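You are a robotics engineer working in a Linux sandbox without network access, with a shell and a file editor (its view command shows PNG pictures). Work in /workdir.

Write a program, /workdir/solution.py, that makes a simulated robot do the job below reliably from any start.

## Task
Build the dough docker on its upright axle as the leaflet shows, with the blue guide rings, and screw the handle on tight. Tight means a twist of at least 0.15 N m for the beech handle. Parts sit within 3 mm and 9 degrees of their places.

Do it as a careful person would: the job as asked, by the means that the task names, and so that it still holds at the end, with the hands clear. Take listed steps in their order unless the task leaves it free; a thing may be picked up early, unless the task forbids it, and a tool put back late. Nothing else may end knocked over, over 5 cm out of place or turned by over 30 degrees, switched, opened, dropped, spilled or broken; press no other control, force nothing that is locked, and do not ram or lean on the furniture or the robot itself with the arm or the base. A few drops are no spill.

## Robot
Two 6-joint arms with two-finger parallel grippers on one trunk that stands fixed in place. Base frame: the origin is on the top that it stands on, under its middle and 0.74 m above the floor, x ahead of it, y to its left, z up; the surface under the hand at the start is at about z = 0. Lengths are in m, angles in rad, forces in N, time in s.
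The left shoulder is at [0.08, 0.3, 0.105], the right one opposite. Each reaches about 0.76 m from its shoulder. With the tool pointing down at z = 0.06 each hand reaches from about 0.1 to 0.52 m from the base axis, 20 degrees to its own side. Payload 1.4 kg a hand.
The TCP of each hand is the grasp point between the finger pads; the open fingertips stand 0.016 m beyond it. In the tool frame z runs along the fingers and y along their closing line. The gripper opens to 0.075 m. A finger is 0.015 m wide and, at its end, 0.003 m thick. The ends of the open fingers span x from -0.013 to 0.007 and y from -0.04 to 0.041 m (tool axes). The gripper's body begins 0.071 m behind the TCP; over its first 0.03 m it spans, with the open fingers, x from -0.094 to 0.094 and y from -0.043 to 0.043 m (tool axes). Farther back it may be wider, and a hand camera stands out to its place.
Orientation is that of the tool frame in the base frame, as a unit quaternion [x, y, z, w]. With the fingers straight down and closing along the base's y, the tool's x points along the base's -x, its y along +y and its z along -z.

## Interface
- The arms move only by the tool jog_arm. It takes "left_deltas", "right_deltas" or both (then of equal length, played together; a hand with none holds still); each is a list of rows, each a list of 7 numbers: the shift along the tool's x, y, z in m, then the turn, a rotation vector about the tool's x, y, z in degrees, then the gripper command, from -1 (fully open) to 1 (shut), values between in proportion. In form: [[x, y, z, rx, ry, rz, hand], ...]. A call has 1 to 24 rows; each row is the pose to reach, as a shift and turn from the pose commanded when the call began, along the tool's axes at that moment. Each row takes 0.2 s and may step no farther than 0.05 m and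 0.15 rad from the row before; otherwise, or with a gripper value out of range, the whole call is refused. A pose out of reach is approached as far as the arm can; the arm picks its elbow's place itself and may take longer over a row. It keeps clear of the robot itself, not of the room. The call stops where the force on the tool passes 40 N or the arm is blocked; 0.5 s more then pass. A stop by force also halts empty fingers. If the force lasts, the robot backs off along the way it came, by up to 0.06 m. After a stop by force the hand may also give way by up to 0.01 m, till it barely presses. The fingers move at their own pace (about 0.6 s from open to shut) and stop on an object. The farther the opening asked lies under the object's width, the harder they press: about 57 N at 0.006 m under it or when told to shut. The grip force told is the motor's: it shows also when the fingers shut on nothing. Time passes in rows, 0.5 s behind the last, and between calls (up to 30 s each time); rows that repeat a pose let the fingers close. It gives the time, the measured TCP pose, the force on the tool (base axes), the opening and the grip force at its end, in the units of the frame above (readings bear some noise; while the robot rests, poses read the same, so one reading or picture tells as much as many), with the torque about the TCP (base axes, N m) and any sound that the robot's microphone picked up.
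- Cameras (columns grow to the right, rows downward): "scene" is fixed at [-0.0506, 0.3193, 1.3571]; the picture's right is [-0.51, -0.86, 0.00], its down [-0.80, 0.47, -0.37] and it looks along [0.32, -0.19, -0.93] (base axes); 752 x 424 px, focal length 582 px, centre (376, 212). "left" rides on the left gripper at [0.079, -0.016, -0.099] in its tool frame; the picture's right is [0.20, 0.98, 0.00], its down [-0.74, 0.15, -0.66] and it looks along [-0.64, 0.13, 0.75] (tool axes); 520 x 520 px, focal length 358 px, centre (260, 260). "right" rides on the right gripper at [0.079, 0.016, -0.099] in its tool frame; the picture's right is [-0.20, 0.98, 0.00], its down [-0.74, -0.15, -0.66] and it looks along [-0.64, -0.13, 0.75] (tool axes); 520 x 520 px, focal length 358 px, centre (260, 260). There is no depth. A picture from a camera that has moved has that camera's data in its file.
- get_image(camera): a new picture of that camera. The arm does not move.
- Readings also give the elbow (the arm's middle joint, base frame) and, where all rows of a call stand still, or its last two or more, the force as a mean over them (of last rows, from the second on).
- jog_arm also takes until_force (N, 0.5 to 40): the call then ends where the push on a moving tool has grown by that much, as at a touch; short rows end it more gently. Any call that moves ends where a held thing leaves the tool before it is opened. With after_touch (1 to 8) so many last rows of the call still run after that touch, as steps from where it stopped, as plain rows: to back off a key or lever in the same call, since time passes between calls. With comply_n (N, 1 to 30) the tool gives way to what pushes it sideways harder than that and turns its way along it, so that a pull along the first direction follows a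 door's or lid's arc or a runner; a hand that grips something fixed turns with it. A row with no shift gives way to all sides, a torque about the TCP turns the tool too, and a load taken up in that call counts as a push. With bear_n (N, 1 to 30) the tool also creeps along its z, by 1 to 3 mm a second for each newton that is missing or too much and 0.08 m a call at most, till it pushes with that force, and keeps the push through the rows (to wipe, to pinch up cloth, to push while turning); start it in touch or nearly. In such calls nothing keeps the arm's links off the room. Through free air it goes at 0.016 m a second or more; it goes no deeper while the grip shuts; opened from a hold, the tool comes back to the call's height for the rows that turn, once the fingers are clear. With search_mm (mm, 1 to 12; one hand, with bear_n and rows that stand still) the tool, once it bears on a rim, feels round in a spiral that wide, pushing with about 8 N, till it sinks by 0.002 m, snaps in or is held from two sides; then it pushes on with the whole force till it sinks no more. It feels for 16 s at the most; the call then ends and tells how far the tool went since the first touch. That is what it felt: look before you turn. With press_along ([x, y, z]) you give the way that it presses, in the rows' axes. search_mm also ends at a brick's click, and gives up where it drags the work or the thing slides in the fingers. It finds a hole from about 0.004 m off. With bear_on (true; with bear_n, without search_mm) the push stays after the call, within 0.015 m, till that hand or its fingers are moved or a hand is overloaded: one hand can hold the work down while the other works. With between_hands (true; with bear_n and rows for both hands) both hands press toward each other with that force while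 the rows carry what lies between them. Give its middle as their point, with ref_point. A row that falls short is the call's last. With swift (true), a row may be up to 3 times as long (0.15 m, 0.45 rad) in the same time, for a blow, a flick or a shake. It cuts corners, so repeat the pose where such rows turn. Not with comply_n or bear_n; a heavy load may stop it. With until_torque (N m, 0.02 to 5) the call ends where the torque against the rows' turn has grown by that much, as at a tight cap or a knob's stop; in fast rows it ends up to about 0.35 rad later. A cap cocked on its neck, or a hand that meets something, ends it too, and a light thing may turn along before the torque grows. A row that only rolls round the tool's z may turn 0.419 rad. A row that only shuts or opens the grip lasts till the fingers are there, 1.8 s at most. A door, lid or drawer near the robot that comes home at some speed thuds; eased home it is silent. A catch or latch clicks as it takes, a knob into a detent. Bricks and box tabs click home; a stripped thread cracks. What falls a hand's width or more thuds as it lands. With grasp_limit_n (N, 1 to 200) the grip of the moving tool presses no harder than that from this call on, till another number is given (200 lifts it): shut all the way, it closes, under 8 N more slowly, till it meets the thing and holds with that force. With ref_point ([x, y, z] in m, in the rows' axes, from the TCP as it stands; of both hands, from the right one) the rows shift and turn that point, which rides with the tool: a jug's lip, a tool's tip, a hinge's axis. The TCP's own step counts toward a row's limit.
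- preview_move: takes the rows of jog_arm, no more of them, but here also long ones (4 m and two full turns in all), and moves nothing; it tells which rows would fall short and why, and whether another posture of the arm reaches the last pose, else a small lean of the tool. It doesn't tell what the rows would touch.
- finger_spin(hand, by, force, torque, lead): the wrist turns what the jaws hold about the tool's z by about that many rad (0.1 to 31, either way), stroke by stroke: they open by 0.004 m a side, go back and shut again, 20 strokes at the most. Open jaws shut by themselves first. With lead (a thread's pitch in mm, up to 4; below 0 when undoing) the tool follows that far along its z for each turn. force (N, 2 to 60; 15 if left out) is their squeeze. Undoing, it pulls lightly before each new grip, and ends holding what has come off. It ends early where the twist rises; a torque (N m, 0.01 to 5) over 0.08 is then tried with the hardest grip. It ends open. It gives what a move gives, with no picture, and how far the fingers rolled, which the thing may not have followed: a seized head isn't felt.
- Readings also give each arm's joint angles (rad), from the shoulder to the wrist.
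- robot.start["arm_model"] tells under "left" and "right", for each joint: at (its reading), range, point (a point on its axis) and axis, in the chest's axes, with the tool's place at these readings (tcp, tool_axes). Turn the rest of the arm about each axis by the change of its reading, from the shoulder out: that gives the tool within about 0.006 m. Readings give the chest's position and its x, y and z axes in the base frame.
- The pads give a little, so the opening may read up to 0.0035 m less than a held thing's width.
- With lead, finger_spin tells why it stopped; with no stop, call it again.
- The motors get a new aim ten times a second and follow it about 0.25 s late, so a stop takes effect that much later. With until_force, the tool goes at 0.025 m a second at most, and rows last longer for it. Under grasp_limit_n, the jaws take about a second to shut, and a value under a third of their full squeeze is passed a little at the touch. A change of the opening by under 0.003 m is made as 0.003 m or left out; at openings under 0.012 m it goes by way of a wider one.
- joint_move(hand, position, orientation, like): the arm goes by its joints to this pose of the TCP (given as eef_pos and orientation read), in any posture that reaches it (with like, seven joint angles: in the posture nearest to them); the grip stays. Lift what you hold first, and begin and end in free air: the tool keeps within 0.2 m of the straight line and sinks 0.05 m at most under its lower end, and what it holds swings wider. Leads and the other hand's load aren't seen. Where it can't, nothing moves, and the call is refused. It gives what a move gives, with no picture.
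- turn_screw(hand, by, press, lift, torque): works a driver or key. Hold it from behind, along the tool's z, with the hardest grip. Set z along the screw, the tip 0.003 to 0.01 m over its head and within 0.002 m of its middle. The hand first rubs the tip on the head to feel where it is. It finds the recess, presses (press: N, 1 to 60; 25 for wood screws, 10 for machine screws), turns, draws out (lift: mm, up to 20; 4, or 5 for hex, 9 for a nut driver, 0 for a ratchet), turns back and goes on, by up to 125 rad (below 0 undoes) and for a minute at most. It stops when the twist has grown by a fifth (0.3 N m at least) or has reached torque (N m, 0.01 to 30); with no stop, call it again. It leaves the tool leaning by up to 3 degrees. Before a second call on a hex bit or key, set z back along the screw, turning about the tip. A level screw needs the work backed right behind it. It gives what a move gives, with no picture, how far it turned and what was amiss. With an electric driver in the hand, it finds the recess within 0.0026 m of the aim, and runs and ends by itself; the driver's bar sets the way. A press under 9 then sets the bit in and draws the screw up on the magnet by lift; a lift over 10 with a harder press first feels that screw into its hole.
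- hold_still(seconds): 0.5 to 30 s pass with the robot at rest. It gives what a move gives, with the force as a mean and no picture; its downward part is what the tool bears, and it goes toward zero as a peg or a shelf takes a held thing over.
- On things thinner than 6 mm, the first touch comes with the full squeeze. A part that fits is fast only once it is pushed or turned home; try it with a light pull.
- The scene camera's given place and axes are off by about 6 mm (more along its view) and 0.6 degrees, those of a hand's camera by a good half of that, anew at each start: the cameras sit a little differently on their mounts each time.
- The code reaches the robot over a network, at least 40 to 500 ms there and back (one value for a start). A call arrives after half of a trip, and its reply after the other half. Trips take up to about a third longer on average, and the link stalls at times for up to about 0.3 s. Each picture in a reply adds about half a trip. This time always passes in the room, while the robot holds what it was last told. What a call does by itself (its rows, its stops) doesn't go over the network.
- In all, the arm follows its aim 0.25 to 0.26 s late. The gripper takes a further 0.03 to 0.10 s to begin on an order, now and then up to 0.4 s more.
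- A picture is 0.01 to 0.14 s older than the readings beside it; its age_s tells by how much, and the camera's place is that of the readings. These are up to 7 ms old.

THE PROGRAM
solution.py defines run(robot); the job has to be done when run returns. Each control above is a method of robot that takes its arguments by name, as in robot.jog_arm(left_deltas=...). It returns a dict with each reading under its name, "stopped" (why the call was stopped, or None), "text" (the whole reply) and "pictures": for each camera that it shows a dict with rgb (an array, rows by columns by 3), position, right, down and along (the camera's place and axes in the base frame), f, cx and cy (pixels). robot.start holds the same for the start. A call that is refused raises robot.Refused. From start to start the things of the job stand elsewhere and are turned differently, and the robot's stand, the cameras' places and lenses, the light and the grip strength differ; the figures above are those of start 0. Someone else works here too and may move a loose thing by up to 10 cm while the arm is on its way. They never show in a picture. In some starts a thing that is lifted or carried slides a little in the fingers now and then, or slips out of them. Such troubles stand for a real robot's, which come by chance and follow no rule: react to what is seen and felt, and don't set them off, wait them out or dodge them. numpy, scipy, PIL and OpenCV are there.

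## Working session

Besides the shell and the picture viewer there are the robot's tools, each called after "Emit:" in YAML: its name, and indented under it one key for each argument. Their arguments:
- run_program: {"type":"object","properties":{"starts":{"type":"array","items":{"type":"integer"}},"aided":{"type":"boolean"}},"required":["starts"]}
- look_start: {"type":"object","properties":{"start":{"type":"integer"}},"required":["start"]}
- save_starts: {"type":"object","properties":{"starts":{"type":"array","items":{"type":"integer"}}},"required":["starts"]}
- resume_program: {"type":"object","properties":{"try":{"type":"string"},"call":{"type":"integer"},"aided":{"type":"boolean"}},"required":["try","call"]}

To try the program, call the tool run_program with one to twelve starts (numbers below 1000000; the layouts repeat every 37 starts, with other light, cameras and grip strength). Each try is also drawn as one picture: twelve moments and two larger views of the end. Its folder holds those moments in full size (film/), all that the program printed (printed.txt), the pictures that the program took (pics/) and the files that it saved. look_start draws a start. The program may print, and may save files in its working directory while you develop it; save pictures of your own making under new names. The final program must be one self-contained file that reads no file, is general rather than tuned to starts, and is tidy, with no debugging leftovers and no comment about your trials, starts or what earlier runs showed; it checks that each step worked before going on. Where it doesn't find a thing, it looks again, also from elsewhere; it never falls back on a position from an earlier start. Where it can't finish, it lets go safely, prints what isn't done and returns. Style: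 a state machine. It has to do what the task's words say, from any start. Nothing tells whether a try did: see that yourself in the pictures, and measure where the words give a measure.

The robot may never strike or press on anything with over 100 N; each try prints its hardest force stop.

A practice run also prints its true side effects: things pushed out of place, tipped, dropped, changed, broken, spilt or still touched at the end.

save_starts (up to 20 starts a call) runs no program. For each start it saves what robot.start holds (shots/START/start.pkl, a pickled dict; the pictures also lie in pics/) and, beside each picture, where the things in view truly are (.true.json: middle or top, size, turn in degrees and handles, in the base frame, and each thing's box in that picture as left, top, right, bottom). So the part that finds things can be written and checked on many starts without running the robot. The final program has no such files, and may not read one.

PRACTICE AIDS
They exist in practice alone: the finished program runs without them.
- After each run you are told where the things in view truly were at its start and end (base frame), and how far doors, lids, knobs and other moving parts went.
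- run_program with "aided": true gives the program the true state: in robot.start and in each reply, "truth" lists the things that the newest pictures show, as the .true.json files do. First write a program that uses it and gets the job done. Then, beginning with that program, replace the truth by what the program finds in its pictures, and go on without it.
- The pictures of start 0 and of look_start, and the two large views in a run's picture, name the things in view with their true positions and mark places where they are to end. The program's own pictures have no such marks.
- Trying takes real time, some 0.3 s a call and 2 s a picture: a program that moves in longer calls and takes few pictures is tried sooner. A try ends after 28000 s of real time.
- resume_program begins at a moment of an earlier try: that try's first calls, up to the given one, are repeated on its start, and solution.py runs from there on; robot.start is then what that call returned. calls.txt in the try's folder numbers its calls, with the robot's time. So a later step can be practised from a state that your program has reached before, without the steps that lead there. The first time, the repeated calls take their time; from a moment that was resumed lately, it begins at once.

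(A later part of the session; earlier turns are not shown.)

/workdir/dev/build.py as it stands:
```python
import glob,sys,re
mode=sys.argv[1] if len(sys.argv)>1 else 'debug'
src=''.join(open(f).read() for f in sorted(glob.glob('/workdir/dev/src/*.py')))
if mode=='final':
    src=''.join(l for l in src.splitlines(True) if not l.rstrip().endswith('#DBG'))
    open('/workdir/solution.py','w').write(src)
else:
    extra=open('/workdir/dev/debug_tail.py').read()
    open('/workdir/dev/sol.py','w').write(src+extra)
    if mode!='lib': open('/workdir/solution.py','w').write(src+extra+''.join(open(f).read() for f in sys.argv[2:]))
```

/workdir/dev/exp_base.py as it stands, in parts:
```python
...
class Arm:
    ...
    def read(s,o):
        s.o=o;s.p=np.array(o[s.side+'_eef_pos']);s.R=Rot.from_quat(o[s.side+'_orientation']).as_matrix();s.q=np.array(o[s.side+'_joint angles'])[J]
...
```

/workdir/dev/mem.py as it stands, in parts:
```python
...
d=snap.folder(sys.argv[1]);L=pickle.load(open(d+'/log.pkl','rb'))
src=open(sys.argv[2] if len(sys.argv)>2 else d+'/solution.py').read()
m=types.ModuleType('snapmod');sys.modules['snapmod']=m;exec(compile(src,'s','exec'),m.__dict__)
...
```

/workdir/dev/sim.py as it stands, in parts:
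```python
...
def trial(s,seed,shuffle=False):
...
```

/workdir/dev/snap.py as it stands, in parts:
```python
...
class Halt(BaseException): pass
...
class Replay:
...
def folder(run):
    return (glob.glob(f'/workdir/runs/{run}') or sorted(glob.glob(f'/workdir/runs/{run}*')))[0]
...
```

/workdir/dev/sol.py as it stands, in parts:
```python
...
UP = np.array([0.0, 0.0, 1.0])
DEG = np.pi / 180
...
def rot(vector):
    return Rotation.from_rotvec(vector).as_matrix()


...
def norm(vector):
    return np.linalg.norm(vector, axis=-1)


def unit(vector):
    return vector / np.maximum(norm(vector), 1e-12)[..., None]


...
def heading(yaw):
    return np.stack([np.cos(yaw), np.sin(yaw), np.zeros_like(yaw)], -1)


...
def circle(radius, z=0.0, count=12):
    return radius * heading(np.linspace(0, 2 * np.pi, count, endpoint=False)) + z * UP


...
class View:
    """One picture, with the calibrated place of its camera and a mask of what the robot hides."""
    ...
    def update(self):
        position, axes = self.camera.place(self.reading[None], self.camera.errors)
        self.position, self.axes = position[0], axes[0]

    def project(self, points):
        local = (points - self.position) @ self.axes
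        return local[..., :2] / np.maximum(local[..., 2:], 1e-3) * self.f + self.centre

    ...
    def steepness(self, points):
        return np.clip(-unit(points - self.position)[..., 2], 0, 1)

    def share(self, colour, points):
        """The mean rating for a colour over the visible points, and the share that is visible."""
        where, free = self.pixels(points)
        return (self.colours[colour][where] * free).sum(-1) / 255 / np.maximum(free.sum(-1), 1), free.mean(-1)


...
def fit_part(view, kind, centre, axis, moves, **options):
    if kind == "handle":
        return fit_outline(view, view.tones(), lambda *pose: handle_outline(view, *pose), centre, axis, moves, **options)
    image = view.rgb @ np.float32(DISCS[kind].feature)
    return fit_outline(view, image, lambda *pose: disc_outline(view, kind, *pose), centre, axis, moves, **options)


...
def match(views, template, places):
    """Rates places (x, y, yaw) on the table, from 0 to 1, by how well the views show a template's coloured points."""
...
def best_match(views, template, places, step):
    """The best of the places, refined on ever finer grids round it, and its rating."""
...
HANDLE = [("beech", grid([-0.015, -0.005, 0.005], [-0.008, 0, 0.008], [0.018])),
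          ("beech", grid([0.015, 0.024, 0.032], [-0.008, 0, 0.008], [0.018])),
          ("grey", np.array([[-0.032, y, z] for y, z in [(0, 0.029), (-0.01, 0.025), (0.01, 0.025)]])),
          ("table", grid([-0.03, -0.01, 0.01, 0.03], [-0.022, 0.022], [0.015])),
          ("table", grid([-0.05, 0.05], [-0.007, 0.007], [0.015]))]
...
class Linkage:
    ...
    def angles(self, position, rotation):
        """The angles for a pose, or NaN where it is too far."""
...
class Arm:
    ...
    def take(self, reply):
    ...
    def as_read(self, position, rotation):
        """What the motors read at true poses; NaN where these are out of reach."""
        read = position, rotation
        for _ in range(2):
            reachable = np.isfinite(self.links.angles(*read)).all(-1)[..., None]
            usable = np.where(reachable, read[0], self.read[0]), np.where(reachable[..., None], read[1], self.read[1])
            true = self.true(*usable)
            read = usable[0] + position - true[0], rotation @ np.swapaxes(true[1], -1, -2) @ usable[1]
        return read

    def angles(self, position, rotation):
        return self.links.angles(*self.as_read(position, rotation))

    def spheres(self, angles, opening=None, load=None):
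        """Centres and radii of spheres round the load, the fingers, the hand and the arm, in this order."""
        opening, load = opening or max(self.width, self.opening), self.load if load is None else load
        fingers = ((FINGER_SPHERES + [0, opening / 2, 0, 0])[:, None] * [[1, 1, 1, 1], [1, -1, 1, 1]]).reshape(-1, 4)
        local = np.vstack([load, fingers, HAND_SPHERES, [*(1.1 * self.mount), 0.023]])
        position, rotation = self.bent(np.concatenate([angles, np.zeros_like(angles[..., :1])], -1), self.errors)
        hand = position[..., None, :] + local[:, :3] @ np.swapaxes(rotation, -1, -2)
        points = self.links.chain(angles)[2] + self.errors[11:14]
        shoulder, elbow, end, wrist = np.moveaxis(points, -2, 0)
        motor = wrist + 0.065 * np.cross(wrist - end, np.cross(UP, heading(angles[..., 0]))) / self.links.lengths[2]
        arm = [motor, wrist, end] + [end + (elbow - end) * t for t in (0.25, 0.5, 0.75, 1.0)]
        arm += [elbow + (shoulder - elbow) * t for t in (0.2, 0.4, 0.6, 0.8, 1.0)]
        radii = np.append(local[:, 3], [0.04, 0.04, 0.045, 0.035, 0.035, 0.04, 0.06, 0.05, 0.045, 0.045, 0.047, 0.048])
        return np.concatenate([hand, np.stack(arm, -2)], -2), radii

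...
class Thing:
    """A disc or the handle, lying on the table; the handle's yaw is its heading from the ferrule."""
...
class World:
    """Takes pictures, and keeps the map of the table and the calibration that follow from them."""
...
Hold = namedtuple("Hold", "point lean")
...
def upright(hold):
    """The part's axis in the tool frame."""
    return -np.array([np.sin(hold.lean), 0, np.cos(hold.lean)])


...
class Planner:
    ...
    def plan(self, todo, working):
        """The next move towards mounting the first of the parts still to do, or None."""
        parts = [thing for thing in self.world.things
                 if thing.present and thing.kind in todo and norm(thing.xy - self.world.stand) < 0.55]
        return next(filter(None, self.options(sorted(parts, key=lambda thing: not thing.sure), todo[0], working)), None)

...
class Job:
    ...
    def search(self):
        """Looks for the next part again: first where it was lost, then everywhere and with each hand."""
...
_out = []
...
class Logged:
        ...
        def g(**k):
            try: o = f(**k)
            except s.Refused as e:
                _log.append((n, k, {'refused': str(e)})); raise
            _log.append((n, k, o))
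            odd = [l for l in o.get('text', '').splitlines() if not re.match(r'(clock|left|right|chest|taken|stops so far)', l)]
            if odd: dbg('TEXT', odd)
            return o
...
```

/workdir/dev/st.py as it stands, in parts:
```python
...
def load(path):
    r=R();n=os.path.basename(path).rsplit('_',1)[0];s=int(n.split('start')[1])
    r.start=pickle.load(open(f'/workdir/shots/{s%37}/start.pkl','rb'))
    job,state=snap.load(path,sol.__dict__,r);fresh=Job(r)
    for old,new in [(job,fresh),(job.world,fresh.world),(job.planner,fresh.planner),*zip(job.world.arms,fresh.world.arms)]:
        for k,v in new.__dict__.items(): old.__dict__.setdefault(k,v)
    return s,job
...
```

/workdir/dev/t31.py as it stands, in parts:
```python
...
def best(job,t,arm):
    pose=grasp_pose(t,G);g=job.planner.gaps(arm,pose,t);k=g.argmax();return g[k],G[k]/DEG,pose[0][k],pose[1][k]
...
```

```bash
cd /workdir/runs; python - <<'EOF'
import re
for s in (113,118,126,130,132,135,143,147):
    L=open(f'/workdir/runs/019_start{s}/out.txt').read().split('== CHOOSE')
    for b in L[1:]:
        if 'MOUNT' not in b:
            ls=[re.sub(r'^\[\d+\] *','',l) for l in b.splitlines()[1:] if not re.search(r'sink|== PICK|in hand|^\[\d+\] *$',l)]
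            t=re.sub(r'\s+',' ',' | '.join(ls));t=re.sub(r'(\.\d{3})\d',r'\1',t).replace('.000','')
            print(s,re.search(r'\[\d+\]',b).group(),t[:300])
EOF
```

```text
113 [81] plan left wheel [0.270 0.444] [102. 15. 0.] -6 None [0.19 0.6 0. ] | gone wheel [0.218 0.480] True | gone wheel [0.270 0.444] False | fit [-1.1 3. 0.6] 0.035 | LOST wheel [0.270 0.444]
113 [113] plan left wheel [0.225 0.492] [48. 33. 0.] -10.200 0.380 None | fit [1.7 1.5 0.1] 0.035 | LOST wheel [0.225 0.492]
113 [282] plan left wheel [0.150 0.375] [ 66. -24. 0.] 0.500 None [0.28 0.54 0.698] | fit [-0.1 -0.2 -0.3] 0.785 | fit [ 0. 0.1 -0.2] 0.714 | shut 0.053 | == LAY ['wheel']
118 [317] plan left collar [0.141 0.244 ] [ 18. -24. 0.] -7.500 None [0.37 0.18 0.698] | gone collar [0.141 0.244 ] False | fit [-0.2 0.4 0.3] 0.083 | LOST collar [0.141 0.244 ]
126 [81] plan left spacer [0.370 0.425 ] [24. 15. 0.] -6.800 None [0.1 0.63 0. ] | fit [-0.8 -1.2 0.5] 0.763 | fit [-1.1 -1.6 0.8] 0.625 | shut 0.022 | == LAY ['blue ring']
126 [369] plan left handle [0.266 0.179] [180. -10. 0.] -10.100 None [0.31 0.15 1.745] | handle [ 0.265 0.178 177.1 ] 0.975 | handle 0.948 [ 0.002 -0.001 0. ] -3 | handle 0.909 [-0.002 0.001 0. ] 1.200 | shut 0.024 | == LAY ['handle']
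130 [250] plan right wheel [ 0.505 -0.166] [18. 33. 0.] -10.200 None [ 0.16 -0.03 0.349] | fit [ 0.9 -1. 0. ] 0.892 | fit [-0.3 -0.6 0.3] 0.857 | shut 0.053 | == LAY ['wheel']
132 [284] plan left wheel [0.107 0.436] [ 84. -24. 0.] -7.600 None [0.25 0.57 0.349] | fit [ 0. -0. 0.3] 0.726 | fit [-0.2 0.5 0.6] 0.773 | shut 0.052 | == LAY ['wheel']
132 [392] plan left handle [0.471 0.465] [ 0. 15. 0.] -8.800 -0.239 None | gone handle [0.471 0.465] False | handle [ 0.472 0.461 286.8 ] 0.902
135 [211] plan left wheel [0.411 0.587] [36. 33. 0.] -10.100 0.429 None | gone wheel [0.411 0.587] False | fit [0.4 0.8 0.1] 0 | LOST wheel [0.411 0.587]
135 [215] plan left wheel [0.360 0.615] [48. 33. 0.] -10.200 0.429 None | gone wheel [0.360 0.615] True | fit [-2.3 1.6 -0.4] 0.083 | LOST wheel [0.360 0.615]
135 [244] plan left spacer [0.431 0.464] [114. 33. 0.] -3.700 0.429 None | TROUBLE the left arm has no free way | == RECOVER ['spacer']
135 [246] plan left spacer [0.431 0.464] [318. 0. 0.] -8.700 None [0.25 0.57 0. ] | fit [-0.4 0.1 0.7] 1 | fit [-0.6 0.3 1. ] 0.986 | shut 0.022 | == LAY ['spacer']
143 [285] plan left blue ring [ 0.400 -0.11 ] [276. 33. 0.] -9.800 -0.912 None | gone blue ring [ 0.400 -0.11 ] False | fit [ 0.3 0.3 -0. ] 0 | LOST blue ring [ 0.400 -0.11 ]
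143 [289] plan left blue ring [ 0.353 -0.151] [312. 33. 0.] -10.100 -0.912 None | fit [-3.3 -2.3 -0.3] 0.069 | LOST blue ring [ 0.353 -0.151]
143 [294] == SEARCH ['blue ring']
143 [298] plan left blue ring [ 0.345 -0.156] [312. 33. 0.] -10.100 -0.912 None | fit [-1.2 0.5 1.1] 1 | fit [-1.5 0.6 1.1] 0.944 | shut 0.055 | TEXT ['stopped in row 4 (left hand): the held thing left the tool; the commanded pose is now the measured one'] | TROUBLE the left arm was stopped in row 4 (left han
143 [315] == SEARCH ['blue ring']
143 [372] plan left handle [0.560 0.033] [180. 35. 0.] -7.500 None [ 0.16 -0.03 0.349] | handle [ 0.562 0.035 181.95 ] 0.949 | handle 0.624 [ 0.001 -0 0. ] 0 | handle 0.400 [ 0.011 -0.001 0. ] 12.300 | LOST handle [0.562 0.035]
143 [383] == SEARCH ['handle'] | handle [ 0.561 0.034 173.420] 0.929
143 [386] plan left handle [0.561 0.034] [180. 30. -12.] -7 None [ 0.13 -0.06 0.349] | handle [ 0.563 0.033 180.76 ] 0.970 | handle 0.728 [ 0.003 -0.001 0. ] 2.850 | handle 0.636 [0.003 0.001 0. ] 5.700 | shut 0.024 | == LAY ['handle']
143 [412] plan left handle [ 0.13 -0.06] [ 0. 20. 0.] -7.600 -0.912 None | handle [ 0.125 -0.053 198.27 ] 0.997
143 [416] plan right handle [ 0.125 -0.053] [ 0. -10. -24.] -7.800 0.856 None | gone handle [ 0.125 -0.053] False | handle [ 0.127 -0.062 208.2 ] 0.906
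147 [187] plan left spacer [0.522 0.382] [12. 33. 0.] -10.100 0.403 None | fit [9.2 3.4 0.2] 0.250 | LOST spacer [0.513 0.382]
147 [241] == SEARCH ['spacer']
147 [244] == SEARCH ['spacer']
147 [246] plan left spacer [0.522 0.382] [12. 33. 0.] -10.100 0.403 None | fit [10. 3.5 0.5] 0.277 | LOST spacer [0.512 0.383 ]
147 [250] == SEARCH ['spacer']
147 [278] plan left wheel [0.455 0.568] [24. 33. 0.] -10.100 0.403 None | fit [ 5.1 2.4 -0.9] 0.059 | LOST wheel [0.448 0.566]
147 [282] == SEARCH ['wheel']
```

```bash
cd /workdir/dev; cat > t55.py <<'EOF'
import sys;sys.argv=['x','11']
from sim import *
job=trial(32,1132,True)
i=[k for k,l in enumerate(sol._out) if 'TROUBLE' in l][0]
print('\n'.join(l[:150] for l in sol._out[i-12:i+14]))
job=trial(1,1201,True)
i=[k for k,l in enumerate(sol._out) if 'TROUBLE' in l][0]
print('\n'.join(l[:150] for l in sol._out[i-6:i+5]))
EOF
python t55.py; grep -v '\] $' /tmp/shuffle.txt | grep -E "\[|SEARCH"
```

```text
32 1132 8s 153 0.05 lr lllllllllllll  ['the left arm cannot reach'] ['spacer']
[0]  shut 0.0540
[0] == MOUNT ['wheel']
[0]    sink 0.0220 [ 0.  0. -0.]
[0]  tip [0. 0.] None
[0]    sink 0.0040 [ 0.  0. -0.]
[0]  peck [0. 0.] [ 0.  0. 13.]
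[0]  low [ 0.1  0.1 -0. ]
[0] == CHECK ['wheel']
[0]  seat [0. 0. 0.] 1.0000 1
[0] == CHOOSE ['spacer']
[0] plan left spacer [ 0.2712 -0.2988] [66. 42.  0.] -9.8000 -0.9108 None
[0] == PICK ['spacer']
[0] TROUBLE the left arm cannot reach
[0] == RECOVER ['spacer']
[0] == CHOOSE ['spacer']
[0] plan left spacer [0.1991 0.1938] [306.  33.   0.] -9.7000 -0.9108 None
[0] == PICK ['spacer']
[0]    sink 0.0200 [ 0.  0. -0.]
[0]    sink 0.0000 [ 0. -0. -0.]
[0]  shut 0.0240
[0] == MOUNT ['spacer']
[0]    sink 0.0220 [ 0.  0. -0.]
[0]  tip [0. 0.] None
[0]    sink 0.0040 [ 0.  0. -0.]
[0]  peck [0. 0.] [ 0.  0. 13.]
[0]  low [ 0.1  0.1 -0. ]
1 1201 7s 294 0.05 lr llllllllllllr right 70 108.1859 120  ['the left arm cannot reach'] 
[0]  low [-0.1 -0.  -0. ]
[0] == CHECK ['wheel']
[0]  seat [0. 0. 0.] 1.0000 1
[0] == CHOOSE ['spacer']
[0] plan left spacer [ 0.38  -0.201] [120.  33.   0.] -10.2000 -0.7408 None
[0] == PICK ['spacer']
[0] TROUBLE the left arm cannot reach
[0] == RECOVER ['spacer']
[0] == CHOOSE ['spacer']
[0] plan left spacer [ 0.2516 -0.0141] [198.  33.   0.] -10.1000 -0.7408 None
[0] == PICK ['spacer']
7 1007 33s 255 0.08 lr lllllllll SEARCH  ['collar']
5 1105 11s 277 0.08 lr lllllrrrrr SEARCH  ['handle']
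7 1107 14s 191 0.06 lr llllll SEARCH  ['spacer']
32 1132 8s 153 0.05 lr lllllllllllll  ['the left arm cannot reach'] ['spacer']
```

```bash
cd /workdir/dev; cat > kv.py <<'EOF'
import pickle,glob,re,types,numpy as np,cv2,json
from sol import *
def loadlog(d):
    L=pickle.load(open(d+'/log.pkl','rb'))
    return L
def kview(L,k):
    pic=L[k[0]][2]['pictures'][k[2]];v=View.__new__(View);v.rgb=pic['rgb'];v.f=pic['f'];v.centre=np.array([pic['cx'],pic['cy']]);v.size=np.array(v.rgb.shape[1::-1])
    v.position,v.axes=k[3],k[4];v.hidden=np.unpackbits(k[6]).reshape(v.rgb.shape[:2]);v.camera=types.SimpleNamespace(wood=k[5]);return v
def picks(pattern):
    for d in sorted(glob.glob(f'/workdir/runs/{pattern}*')):
        try: K=[k for k in pickle.load(open(d+'/keep.pkl','rb')) if k[1]=='hand']
        except FileNotFoundError: continue
        L=loadlog(d);O=[(int(re.match(r'\[(\d+)',l).group(1)),l) for l in open(d+'/out.txt') if l.startswith('[')]
        for a,b in zip(K,K[1:]):
            if not np.allclose(a[7]['hold'][0],b[7]['hold'][0]): continue
            P=[]
            for n,l in O:
                if n>b[0] and '== ' in l: break
                if n>b[0] and ' peck' in l: P.append([float(x) for x in re.findall(r'-?\d+\.?\d*',l.split('peck')[1])])
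            yield d,L,a,b,P
EOF
cat > t56.py <<'EOF'
from kv import *
rows=[]
for d,L,a,b,P in picks('019'):
    kind=a[7]['kind']
    if kind=='handle': continue
    hold=Hold(*a[7]['hold']);thing=Thing(kind,np.zeros(2));res=[]
    for k in (a,b):
        v=kview(L,k);v.hidden[:]=0;p,r=k[7]['pose'];axis=r@upright(hold);c=p+r@hold.point+axis*thing.length/2
        fwd=np.cross(r[:,1],axis);moves=np.zeros((3,6));moves[:,:3]=[0.003*fwd,0.0007*r[:,1],0.0003*axis]
        f=fit_part(v,kind,c,axis,moves,reaches=(8,4,2,1.5));res.append((*(moves[:,:3]@(f.centre-c)/norm(moves[:,:3])*1e3),f.quality))
    rows.append((d[-3:],kind[:2],len(P),P[-1][0],P[-1][2],*res[0],*res[1]))
for r in rows:
    if r[2]>1 or abs(r[5])>1.3 or abs(r[5]-r[9])>1: print(*r[:5],np.round(r[5:9],1),np.round(r[9:],1))
A=np.array([r[5:] for r in rows]);K=np.array([r[1] for r in rows])
for k in set(K): print(k,A[K==k].mean(0).round(2),A[K==k].std(0).round(2))
EOF
python t56.py
```

```text
113 wh 1 0.0 -0.2 [ 0.4 -0.2  0.   0.6] [1.8 0.8 0.1 0.5]
113 sp 1 0.0 0.4 [0.7 0.7 0.1 0.4] [4.1 0.4 0.3 0.4]
113 wh 1 0.0 -0.7 [1.9 0.7 0.  0.7] [1.9 0.7 0.1 0.4]
113 wh 2 1.6 -0.4 [0.8 0.5 0.4 0.8] [-0.   0.5  0.1  0.4]
113 wh 6 3.2 -1.0 [-6.9  1.  -0.2  0.6] [-5.5  0.8  0.   0.3]
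113 bl 1 0.0 0.5 [ 1.7  0.1 -0.1  0.9] [ 1.8  0.2 -0.2  0.8]
114 wh 1 0.0 -1.5 [ 1.4 -0.8  0.4  0.5] [ 1.9 -0.8  0.2  0.6]
114 wh 1 0.0 -0.4 [ 2.9  0.2 -0.1  0.7] [ 2.6  0.4 -0.   0.6]
114 sp 3 -1.6 -0.4 [-0.1  0.3  0.2  0.8] [0.  0.2 0.1 0.8]
114 sp 7 -3.2 0.2 [0.8 0.5 0.  0.4] [ 6.5 -0.6  0.3  0.5]
114 wh 1 0.0 -0.6 [ 1.9  0.6 -0.1  0.5] [ 0.6  0.2 -0.2  0.3]
118 sp 1 0.0 0.5 [-1.7  0.3 -0.5  0.8] [-1.3  0.4 -0.6  0.8]
121 co 1 0.0 -0.9 [1.5 0.4 0.1 0.8] [1.2 0.2 0.2 0.7]
126 sp 1 0.0 0.0 [-1.4 -0.2 -0.2  0.9] [-1.3 -0.2 -0.2  0.8]
126 co 2 1.6 -0.4 [0.2 0.7 0.2 0.7] [0.1 0.8 0.2 0.7]
130 wh 1 0.0 -0.1 [ 1.6  0.7 -0.1  0.7] [0.8 0.6 0.  0.3]
132 wh 1 0.0 -0.3 [1.5 0.7 0.1 0.5] [2.6 0.4 0.1 0.5]
132 sp 3 -1.6 0.0 [ 0.4 -0.4  0.   0.8] [ 0.6 -0.3 -0.1  0.8]
132 sp 3 -1.6 0.9 [ 0.6 -0.4  0.1  0.8] [ 0.7 -0.3  0.   0.8]
132 wh 3 -1.6 0.9 [4.2 0.7 0.3 0.8] [5.3 0.  0.2 0.4]
135 wh 1 0.0 0.7 [1.6 0.5 0.1 0.7] [1.2 0.6 0.3 0.4]
135 wh 1 0.0 -0.2 [ 2.   0.3 -0.   0.5] [2.8 0.6 0.1 0.5]
135 wh 1 0.0 -0.1 [2.2 0.7 0.  0.7] [2.6 0.7 0.1 0.5]
143 bl 1 0.0 0.6 [1.5 0.4 0.5 0.8] [1.3 0.2 0.6 0.9]
143 wh 1 0.0 0.3 [ 1.4  0.5 -0.   0.5] [ 0.6 -0.   0.1  0.6]
143 co 1 0.0 1.2 [ 0.3  0.1 -0.   0.8] [ 2.   0.2 -0.2  0.6]
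147 wh 1 0.0 -0.3 [4.1 0.5 0.3 0.7] [3.9 0.6 0.1 0.4]
147 wh 1 0.0 0.4 [ 3.5  0.5 -0.   0.6] [3.  0.7 0.2 0.4]
147 wh 1 0.0 0.2 [1.8 0.6 0.  0.6] [1.6 0.7 0.1 0.3]
sp [-0.09 -0.1   0.02  0.75  0.38 -0.11 -0.03  0.76] [0.56 0.27 0.19 0.1  1.44 0.21 0.2  0.09]
co [0.37 0.02 0.1  0.74 0.58 0.05 0.09 0.74] [0.59 0.29 0.1  0.07 0.67 0.29 0.14 0.08]
bl [ 0.55  0.18  0.03  0.85  0.6   0.19 -0.03  0.88] [0.53 0.17 0.23 0.05 0.68 0.14 0.25 0.05]
wh [0.99 0.33 0.09 0.61 1.01 0.38 0.08 0.43] [1.67 0.42 0.16 0.09 1.61 0.4  0.13 0.1 ]
```

```bash
cd /workdir/runs; python - <<'EOF'
import re,glob,collections,numpy as np
D=collections.defaultdict(list);Lo=collections.defaultdict(list)
for f in glob.glob('01[89]*/out.txt'):
    for l in open(f):
        if ' plan ' in l: k=l.split()[3]
        if ' seat ' in l: v=[float(x) for x in re.findall(r'-?\d+\.?\d*',l.split('seat')[1])];D[k].append((v[3]+v[4],v[3],v[4],v[2]))
        if ' low ' in l: Lo[k].append([float(x) for x in re.findall(r'-?\d+\.?\d*',l.split('low')[1])][2])
for k,v in D.items(): v=np.array(sorted(v));print(k,len(v),v[:4].round(2).tolist(),'z',v[:,3].min(),v[:,3].max(),'low',min(Lo[k]),max(Lo[k]))
EOF
cat /workdir/dev/mock.py | head -40; cat /workdir/dev/st.py /workdir/dev/mkstates.py; ls /workdir/runs/019_start113/pics | head -4
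```

```text
blue 20 [[1.72, 0.82, 0.9, -0.2], [1.75, 0.83, 0.92, 0.3], [1.75, 0.83, 0.92, 1.0], [1.8, 0.92, 0.89, 1.1]] z -0.4 1.4 low -2.1 0.8
wheel 42 [[0.89, 0.61, 0.28, -0.2], [0.89, 0.62, 0.28, -0.3], [1.0, 0.63, 0.37, -0.7], [1.02, 0.64, 0.38, -0.9]] z -1.7 0.7 low -1.6 1.1
spacer 30 [[1.52, 0.71, 0.81, -0.0], [1.62, 0.81, 0.81, -1.0], [1.64, 0.86, 0.77, 0.2], [1.64, 0.74, 0.9, 0.8]] z -1.0 1.4 low -1.4 2.9
collar 10 [[1.61, 0.82, 0.79, -0.8], [1.61, 0.82, 0.79, -0.5], [1.61, 0.82, 0.79, 0.0], [1.64, 0.81, 0.83, -0.7]] z -0.8 0.0 low -1.7 0.3
import pickle,sol
from sol import *
from lay import KIND
LAY=pickle.load(open('/workdir/dev/layouts.pkl','rb'))
class R: Refused=ValueError
def frame(T):
    ref={t['name']:t for t in LAY[0]+LAY[1]}
    for t in T:
        if t['name'].endswith('pot') or 'axle' in t['name'] or t['name'].startswith('round'):
            q=ref[t['name']];Rz=rot((t['yaw']-q['yaw'])*DEG*UP);return Rz,np.array(t['centre'])-Rz@q['centre']
def world(s,tent=True):
    r=R();r.start=pickle.load(open(f'/workdir/shots/{s}/start.pkl','rb'));job=Job(r);w=job.world;T=LAY[s]
    Rz,o=frame(T);w.stand=(Rz@[0.355,0.03,0]+o)[:2];w.tip.xy=w.stand;w.stand_yaw=azimuth(Rz[:,0])
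    for t in T:
        if t['name'] in KIND and 'red' not in t['name']: w.things.append(Thing(KIND[t['name']],np.array(t['centre'][:2]),(t['yaw'])*DEG))
    for c in ([0.435,0.32,0],[0.48,-0.18,0]): w.things.append(Thing('red ring',(Rz@c+o)[:2]))
    cells=grid(np.arange(w.VOXELS[0]),np.arange(w.VOXELS[1]),[0])*w.VOXEL+w.CORNER;h=np.zeros(len(cells));loc=(cells-o)@Rz
    for t in LAY[0]+LAY[1]:
        if t['name'].endswith('pot') or t['name'].startswith('round'): h[norm(loc[:,:2]-t['centre'][:2])<t['size'][0]/2+0.004]=0.06
    lf=([t for t in T if t['name']=='dough docker leaflet'] or [dict(centre=Rz@[0.634,0.25,0]+o,yaw=-90+w.stand_yaw/DEG)])[0]
    y=(lf['yaw']+90)*DEG;w.leaflet=np.append((np.array(lf['centre'])-0.0965*heading(y))[:2],y)
    l=(cells-(Rz@[0.634,-0.65,0]+o))@Rz;h[(abs(l[:,1])<0.215)&(abs(l[:,0])<0.1)]=0.27
    w.clutter=(distance_transform_edt(np.arange(w.VOXELS[2])*w.VOXEL>=h.reshape(w.VOXELS[:2])[...,None])-0.8)*w.VOXEL
    for arm in w.arms:
        yaw=arm.mirror[1]*60*DEG;arm.read=arm.aim=(arm.base+0.2*heading(yaw)+0.33*UP,leaning(yaw,50*DEG));arm.read_angles=arm.links.angles(*arm.read)
    job.builder=min(w.arms,key=lambda arm:norm(w.stand-arm.base[:2])-0.08*arm.mirror[1])
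    return job
import snap,sol,glob,pickle,time,os
from sol import *
LAY=pickle.load(open('/workdir/dev/layouts.pkl','rb'))
class R: Refused=ValueError
def load(path):
    r=R();n=os.path.basename(path).rsplit('_',1)[0];s=int(n.split('start')[1])
    r.start=pickle.load(open(f'/workdir/shots/{s%37}/start.pkl','rb'))
    job,state=snap.load(path,sol.__dict__,r);fresh=Job(r)
    for old,new in [(job,fresh),(job.world,fresh.world),(job.planner,fresh.planner),*zip(job.world.arms,fresh.world.arms)]:
        for k,v in new.__dict__.items(): old.__dict__.setdefault(k,v)
    return s,job
def each(pattern='*'):
    for p in sorted(glob.glob('/workdir/dev/states/'+pattern)): yield load(p)
# stores the worlds of earlier tries after their survey, slimmed, for offline work
import snap,sys,glob,pickle,io,os
os.makedirs('/workdir/dev/states',exist_ok=True)
for d in sorted(glob.glob('/workdir/runs/'+sys.argv[1])):
    n=os.path.basename(d)
    job,state,r,L=snap.build(n,int(sys.argv[2]))
    snap.P(open(f'/workdir/dev/states/{n}_{sys.argv[2]}.pkl','wb')).dump((job,state));print(n,state,r.i,len(job.world.views),flush=True)
000_left.json
000_left.png
000_right.json
000_right.png
```

```bash
cd /workdir/dev; python - <<'EOF'
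import re
def sub(f,a,b,n=1):
    s=open(f).read();assert s.count(a)>=1,(f,a);open(f,'w').write(s.replace(a,b) if n==0 else s.replace(a,b,n))
A='src/3_arm.py'
sub(A,'''        motor = wrist + 0.065 * np.cross(wrist - end, np.cross(UP, heading(angles[..., 0]))) / self.links.lengths[2]
        arm = [motor, wrist, end] + [end + (elbow - end) * t for t in (0.25, 0.5, 0.75, 1.0)]
        arm += [elbow + (shoulder - elbow) * t for t in (0.2, 0.4, 0.6, 0.8, 1.0)]
        radii = np.append(local[:, 3], [0.04, 0.04, 0.045, 0.035, 0.035, 0.04, 0.06, 0.05, 0.045, 0.045, 0.047, 0.048])
''','''        side = np.cross(UP, heading(angles[..., 0]))
        motor = wrist + 0.065 * np.cross(unit(wrist - end), side)
        crank = elbow + 0.06 * np.cross(unit(end - elbow), side)
        arm = [motor, wrist, end] + [end + (crank - end) * t for t in (0.26, 0.52, 0.78)] + [(elbow + crank) / 2]
        arm += [elbow + (shoulder - elbow) * t for t in (0.2, 0.4, 0.6, 0.8, 1.0)]
        radii = np.append(local[:, 3], [0.04, 0.04, 0.045, 0.04, 0.04, 0.045, 0.07, 0.05, 0.045, 0.045, 0.047, 0.048])
''')
sub(A,'''        for _ in range(2):
            reachable = np.isfinite(self.links.angles(*read)).all(-1)[..., None]
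            usable = np.where(reachable, read[0], self.read[0]), np.where(reachable[..., None], read[1], self.read[1])
            true = self.true(*usable)
            read = usable[0] + position - true[0], rotation @ np.swapaxes(true[1], -1, -2) @ usable[1]
        return read
''','''        for _ in range(2):
            true = self.true(*read)
            read = read[0] + position - true[0], rotation @ np.swapaxes(true[1], -1, -2) @ read[1]
        return read
''')
EOF
python build.py lib; python - <<'EOF'
import sys;sys.path.insert(0,'/workdir/dev')
from sol import *
print(rot(np.array([[np.nan,0,0],[0,0,1]]))[0], Rotation.from_euler("YXZ",[[np.nan,0,0],[0,0,1]]).as_matrix()[0])
import scipy;print(scipy.__version__)
EOF
```

```text
[[nan nan nan]
 [nan nan nan]
 [nan nan nan]] [[nan nan nan]
 [nan nan nan]
 [nan nan nan]]
1.16.1
```

```bash
cd /workdir/dev; cat > t57.py <<'EOF'
import pickle
from sol import *
ims=[]
for s,i in ((126,None),(113,0)):
    L=pickle.load(open(f'/workdir/runs/019_start{s}/log.pkl','rb'))
    class R: start=L[0][2]
    w=World(R)
    i=i if i is not None else [k for k,l in enumerate(L) if l[1].get('camera')=='scene'][1]
    o=L[i][2];v=View(o['pictures']['scene'],w.scene);im=cv2.resize(v.rgb,None,fx=1.5,fy=1.5)
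    for a in w.arms:
        a.take(o);c,r=a.spheres(a.read_angles)
        for p,q,rr in zip(v.project(c[-12:]),c[-12:],r[-12:]): cv2.circle(im,(p*1.5).astype(int).tolist(),int(1.5*v.f*rr/((q-v.position)@v.axes[:,2])),(0,255,0),1)
    ims.append(im)
cv2.imwrite('a.png',np.vstack(ims)[...,::-1])
EOF
rm -f a.png; python t57.py
```

```text
Traceback (most recent call last):
  File "/workdir/dev/t57.py", line 11, in <module>
    a.take(o);c,r=a.spheres(a.read_angles)
    ~~~~~~^^^
  File "/workdir/dev/sol.py", line 527, in take
    self.read = np.array(reply[self.side + "_eef_pos"]), Rotation.from_quat(reply[self.side + "_orientation"]).as_matrix()
                         ~~~~~^^^^^^^^^^^^^^^^^^^^^^^^
KeyError: 'left_eef_pos'
```

View /workdir/dev/a.png

```text
The path /workdir/dev/a.png does not exist. Please provide a valid path.
```

```bash
cd /workdir/dev; sed -i "s/a.take(o);/a.take(L[max(i-1,0)][2]);/" t57.py; python t57.py
```

```text
(no output)
```

View /workdir/dev/a.png

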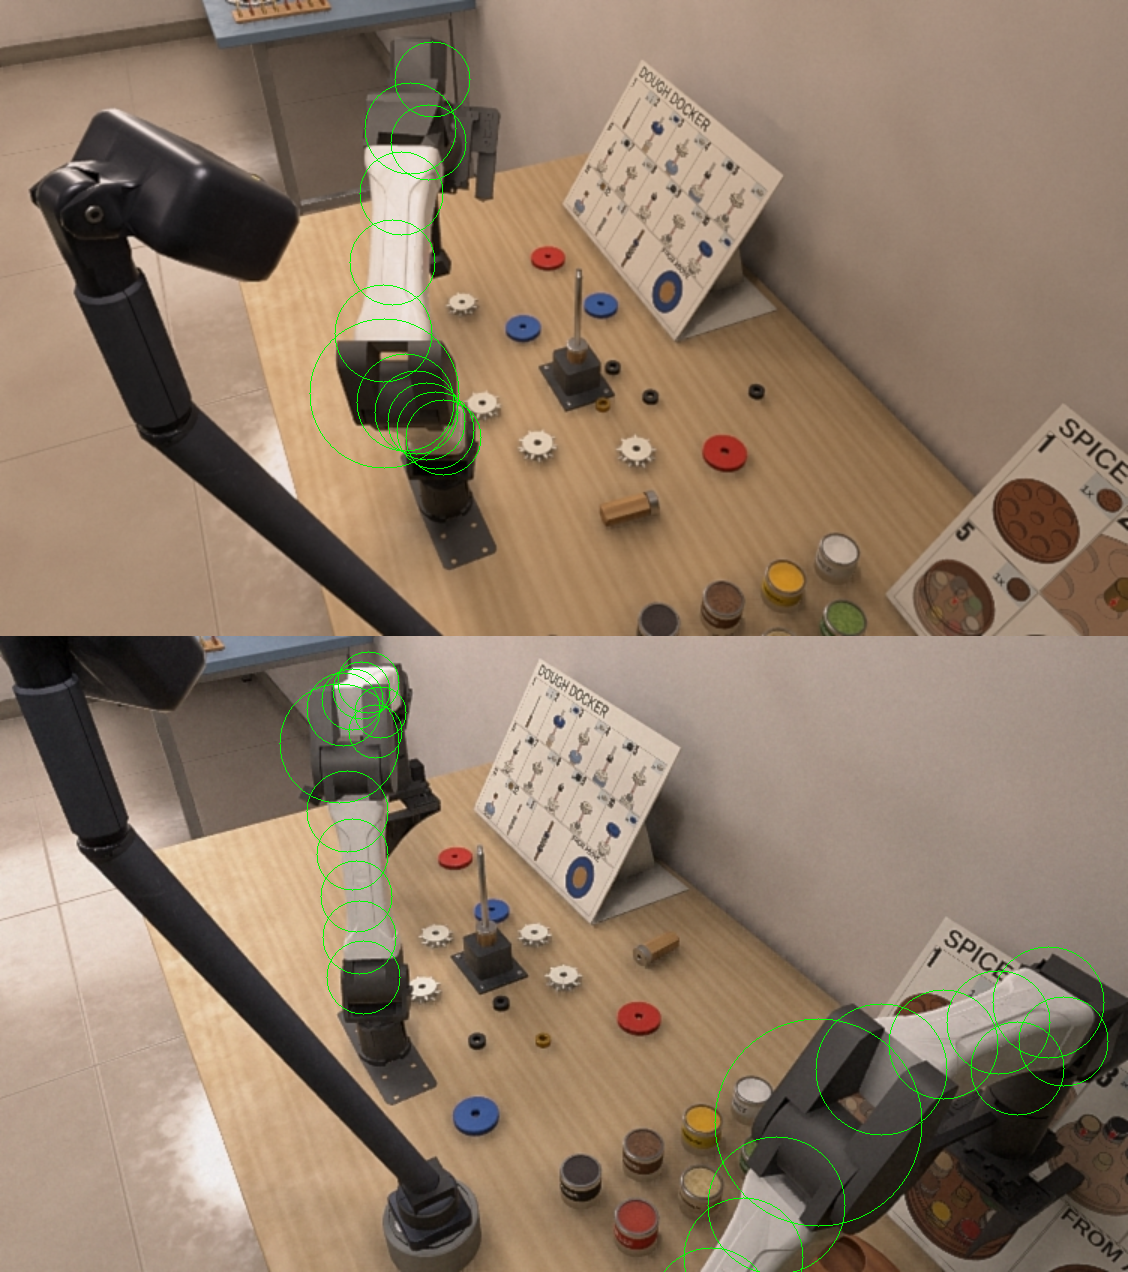

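```bash
cd /workdir/dev; cat > t58.py <<'EOF'
import pickle,glob,re,sys
from sol import *
for d in sorted(glob.glob('/workdir/runs/01[5-9]*')):
    try: L=pickle.load(open(d+'/log.pkl','rb'));lf=[l for l in open(d+'/out.txt') if '] leaflet' in l][-1]
    except (FileNotFoundError,IndexError): continue
    x,y,t=[float(v) for v in re.findall(r'-?\d+\.?\d*',lf.split('leaflet')[1])][:3]
    class R: start=L[0][2]
    w=World(R);best=(9,)
    for i,(n,k,o) in enumerate(L):
        if 'left_eef_pos' not in o: continue
        for a in w.arms:
            a.take(o);c,r=a.spheres(a.read_angles);g=(0.193-(c-[x,y,0])@heading(t*DEG)-r)
            if g.min()<best[0]: best=(round(float(g.min()),3),i,a.side,c[g.argmin()].round(2))
    print(d[-12:],round(t),*best)
EOF
python t58.py
```

```text
019_start113 0 0.017 421 left [0.58 0.28 0.24]
019_start114 0 0.126 177 right [ 0.59 -0.11  0.17]
019_start118 1 0.093 238 right [ 0.64 -0.19  0.22]
019_start121 0 0.169 303 left [0.55 0.08 0.34]
019_start126 1 0.102 206 left [0.58 0.25 0.16]
019_start130 1 0.036 302 left [0.64 0.14 0.12]
019_start132 1 0.069 227 left [0.65 0.31 0.13]
019_start135 0 0.108 167 left [0.59 0.26 0.11]
019_start143 44 0.033 313 left [0.25 0.51 0.43]
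019_start147 0 0.157 187 left [0.57 0.33 0.16]
```

```bash
cd /workdir/dev; cat > t59.py <<'EOF'
import sys,pickle,types,snap,numpy as np
for run in sys.argv[1:]:
    d=snap.folder(run);L=pickle.load(open(d+'/log.pkl','rb'))
    m=types.ModuleType('snapmod');sys.modules['snapmod']=m;exec(compile(open(d+'/solution.py').read(),'s','exec'),m.__dict__)
    out=[];ol=m.Job.locate;r=snap.Replay(L)
    def loc(s,thing,centre,v):
        if thing.kind=='handle': out.append(dict(rgb=v.rgb,hidden=v.hidden,colours=v.colours,position=v.position,axes=v.axes,f=v.f,centre=v.centre,size=v.size,xy=thing.xy.copy(),yaw=thing.yaw,grasp=s.plan.grasp,call=r.i))
        return ol(s,thing,centre,v)
    m.Job.locate=loc;m.dbg_keep=lambda *a,**k:None;m.print=lambda *a:None
    def stop(s): raise snap.Halt()
    m.Job.screw=stop
    try: m.Job(r).run()
    except BaseException as e: print(run,repr(e)[:50],len(out))
    pickle.dump(out,open(f'/tmp/hl_{run}.pkl','wb'))
EOF
export OMP_NUM_THREADS=1; (python t59.py 019_start{113,114,118,121,126} & python t59.py 019_start{130,132,135,143,147}; wait) 2>&1 | tail; cat > t60.py <<'EOF'
import pickle,glob
from sol import *
tiles=[]
for f in sorted(glob.glob('/tmp/hl_*.pkl')):
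    for o in pickle.load(open(f,'rb')):
        v=View.__new__(View);v.__dict__.update(o);xy,yaw=o['xy'],o['yaw']
        def sh(xy,yaw): return [float(v.share(c,p@rot(yaw*UP).T+np.append(xy,0))[0]) for c,p in HANDLE]
        neg=[sh(xy+0.03*heading(a+yaw)[:2],yaw) for a in np.arange(4)*np.pi/2]
        place,rating=best_match([v],HANDLE,np.append(xy,yaw)[None],np.array([0.008,0.008,15*DEG]))
        print(f[-7:-4],(o['grasp']/DEG).round().astype(int),'%.2f'%v.steepness(np.append(xy,0.015)),np.round(sh(xy,yaw),1),'%.2f'%rating,'neg',[round(min(n[:2]),1) for n in neg])
        im=v.rgb.copy()
        for (c,p),col in zip(HANDLE,[(255,0,0),(255,0,0),(0,0,255),(0,255,0),(0,255,0)]):
            for q in v.project(p@rot(yaw*UP).T+np.append(xy,0)): cv2.circle(im,q.astype(int).tolist(),2,col,-1)
        tiles.append(cv2.resize(im[30:370,90:430],(200,200),interpolation=cv2.INTER_AREA))
while len(tiles)%6: tiles.append(0*tiles[0])
cv2.imwrite('a.png',np.vstack([np.hstack(tiles[i:i+6]) for i in range(0,len(tiles),6)])[...,::-1])
EOF
rm -f a.png; python t60.py
```

```text
019_start113 Halt() 2
019_start114 Halt() 2
019_start118 Halt() 2
019_start121 Halt() 2
019_start126 Halt() 4
019_start130 Halt() 2
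019_start132 Halt() 2
019_start135 Halt() 2
019_start143 Halt() 6
019_start147 Halt() 2
113 [ 0 10  0] 0.85 [1. 1. 1. 1. 1.] 0.96 neg [0.0, 0.0, 0.0, 0.0]
113 [ 0 10  0] 0.79 [1.  1.  1.  1.  0.8] 0.95 neg [0.1, 0.0, 0.0, 0.0]
114 [ 0 10 12] 0.81 [1. 1. 1. 1. 1.] 0.96 neg [0.0, 0.0, 0.0, 0.0]
114 [ 0 10 12] 0.73 [1. 1. 1. 1. 1.] 0.94 neg [0.1, 0.0, 0.0, 0.0]
118 [ 0 15  0] 0.82 [1.  1.  0.7 1.  1. ] 0.95 neg [0.1, 0.0, 0.0, 0.0]
118 [ 0 15  0] 0.73 [1.  1.  0.7 1.  1. ] 0.93 neg [0.1, 0.0, 0.0, 0.0]
121 [  0 -10   0] 0.95 [1.  1.  0.8 1.  0.7] 0.98 neg [0.3, 0.0, 0.0, 0.1]
121 [  0 -10   0] 0.93 [1.  1.  0.9 1.  0.8] 0.98 neg [0.4, 0.0, 0.0, 0.1]
126 [180 -10   0] 0.93 [1.  1.  0.9 1.  1. ] 0.95 neg [0.0, 0.0, 0.3, 0.0]
126 [180 -10   0] 0.90 [1.  1.  0.9 0.8 0.9] 0.91 neg [0.0, 0.0, 0.3, 0.0]
126 [  0 -10   0] 0.95 [1.  1.  0.9 1.  1. ] 0.98 neg [0.2, 0.0, 0.0, 0.0]
126 [  0 -10   0] 0.93 [1.  1.  0.9 1.  1. ] 0.98 neg [0.3, 0.0, 0.0, 0.0]
130 [ 0 -5  0] 0.93 [1.  1.  0.7 1.  1. ] 0.98 neg [0.0, 0.0, 0.1, 0.0]
130 [ 0 -5  0] 0.90 [1.  1.  0.8 1.  1. ] 0.97 neg [0.1, 0.0, 0.1, 0.0]
132 [ 0 10  0] 0.85 [1. 1. 1. 1. 1.] 0.96 neg [0.0, 0.0, 0.1, 0.0]
132 [ 0 10  0] 0.78 [1. 1. 1. 1. 1.] 0.95 neg [0.1, 0.1, 0.2, 0.0]
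135 [  0 -10   0] 0.94 [1.  1.  0.7 1.  1. ] 0.98 neg [0.1, 0.0, 0.3, 0.0]
135 [  0 -10   0] 0.92 [1.  1.  0.9 1.  0.8] 0.98 neg [0.0, 0.0, 0.1, 0.0]
143 [180  35   0] 0.57 [1.  1.  1.  0.8 0.4] 0.62 neg [0.5, 0.0, 0.9, 0.4]
143 [180  35   0] 0.42 [1.  1.  0.3 0.9 0.1] 0.40 neg [0.7, 0.0, 1.0, 0.2]
143 [180  30 -12] 0.64 [1.  1.  0.7 1.  0.5] 0.73 neg [0.3, 0.0, 0.7, 0.1]
143 [180  30 -12] 0.53 [1.  1.  0.7 1.  0.5] 0.64 neg [0.3, 0.0, 0.8, 0.1]
143 [  0 -20 -12] 0.95 [1.  0.9 1.  1.  1. ] 0.96 neg [0.0, 0.0, 0.3, 0.0]
143 [  0 -20 -12] 0.93 [0.9 0.9 1.  0.8 0.8] 0.92 neg [0.2, 0.0, 0.3, 0.0]
147 [  0  15 -24] 0.82 [0.9 0.7 0.7 1.  1. ] 0.93 neg [0.0, 0.0, 0.0, 0.0]
147 [  0  15 -24] 0.74 [1.  0.8 0.7 1.  1. ] 0.93 neg [0.0, 0.0, 0.0, 0.0]
```

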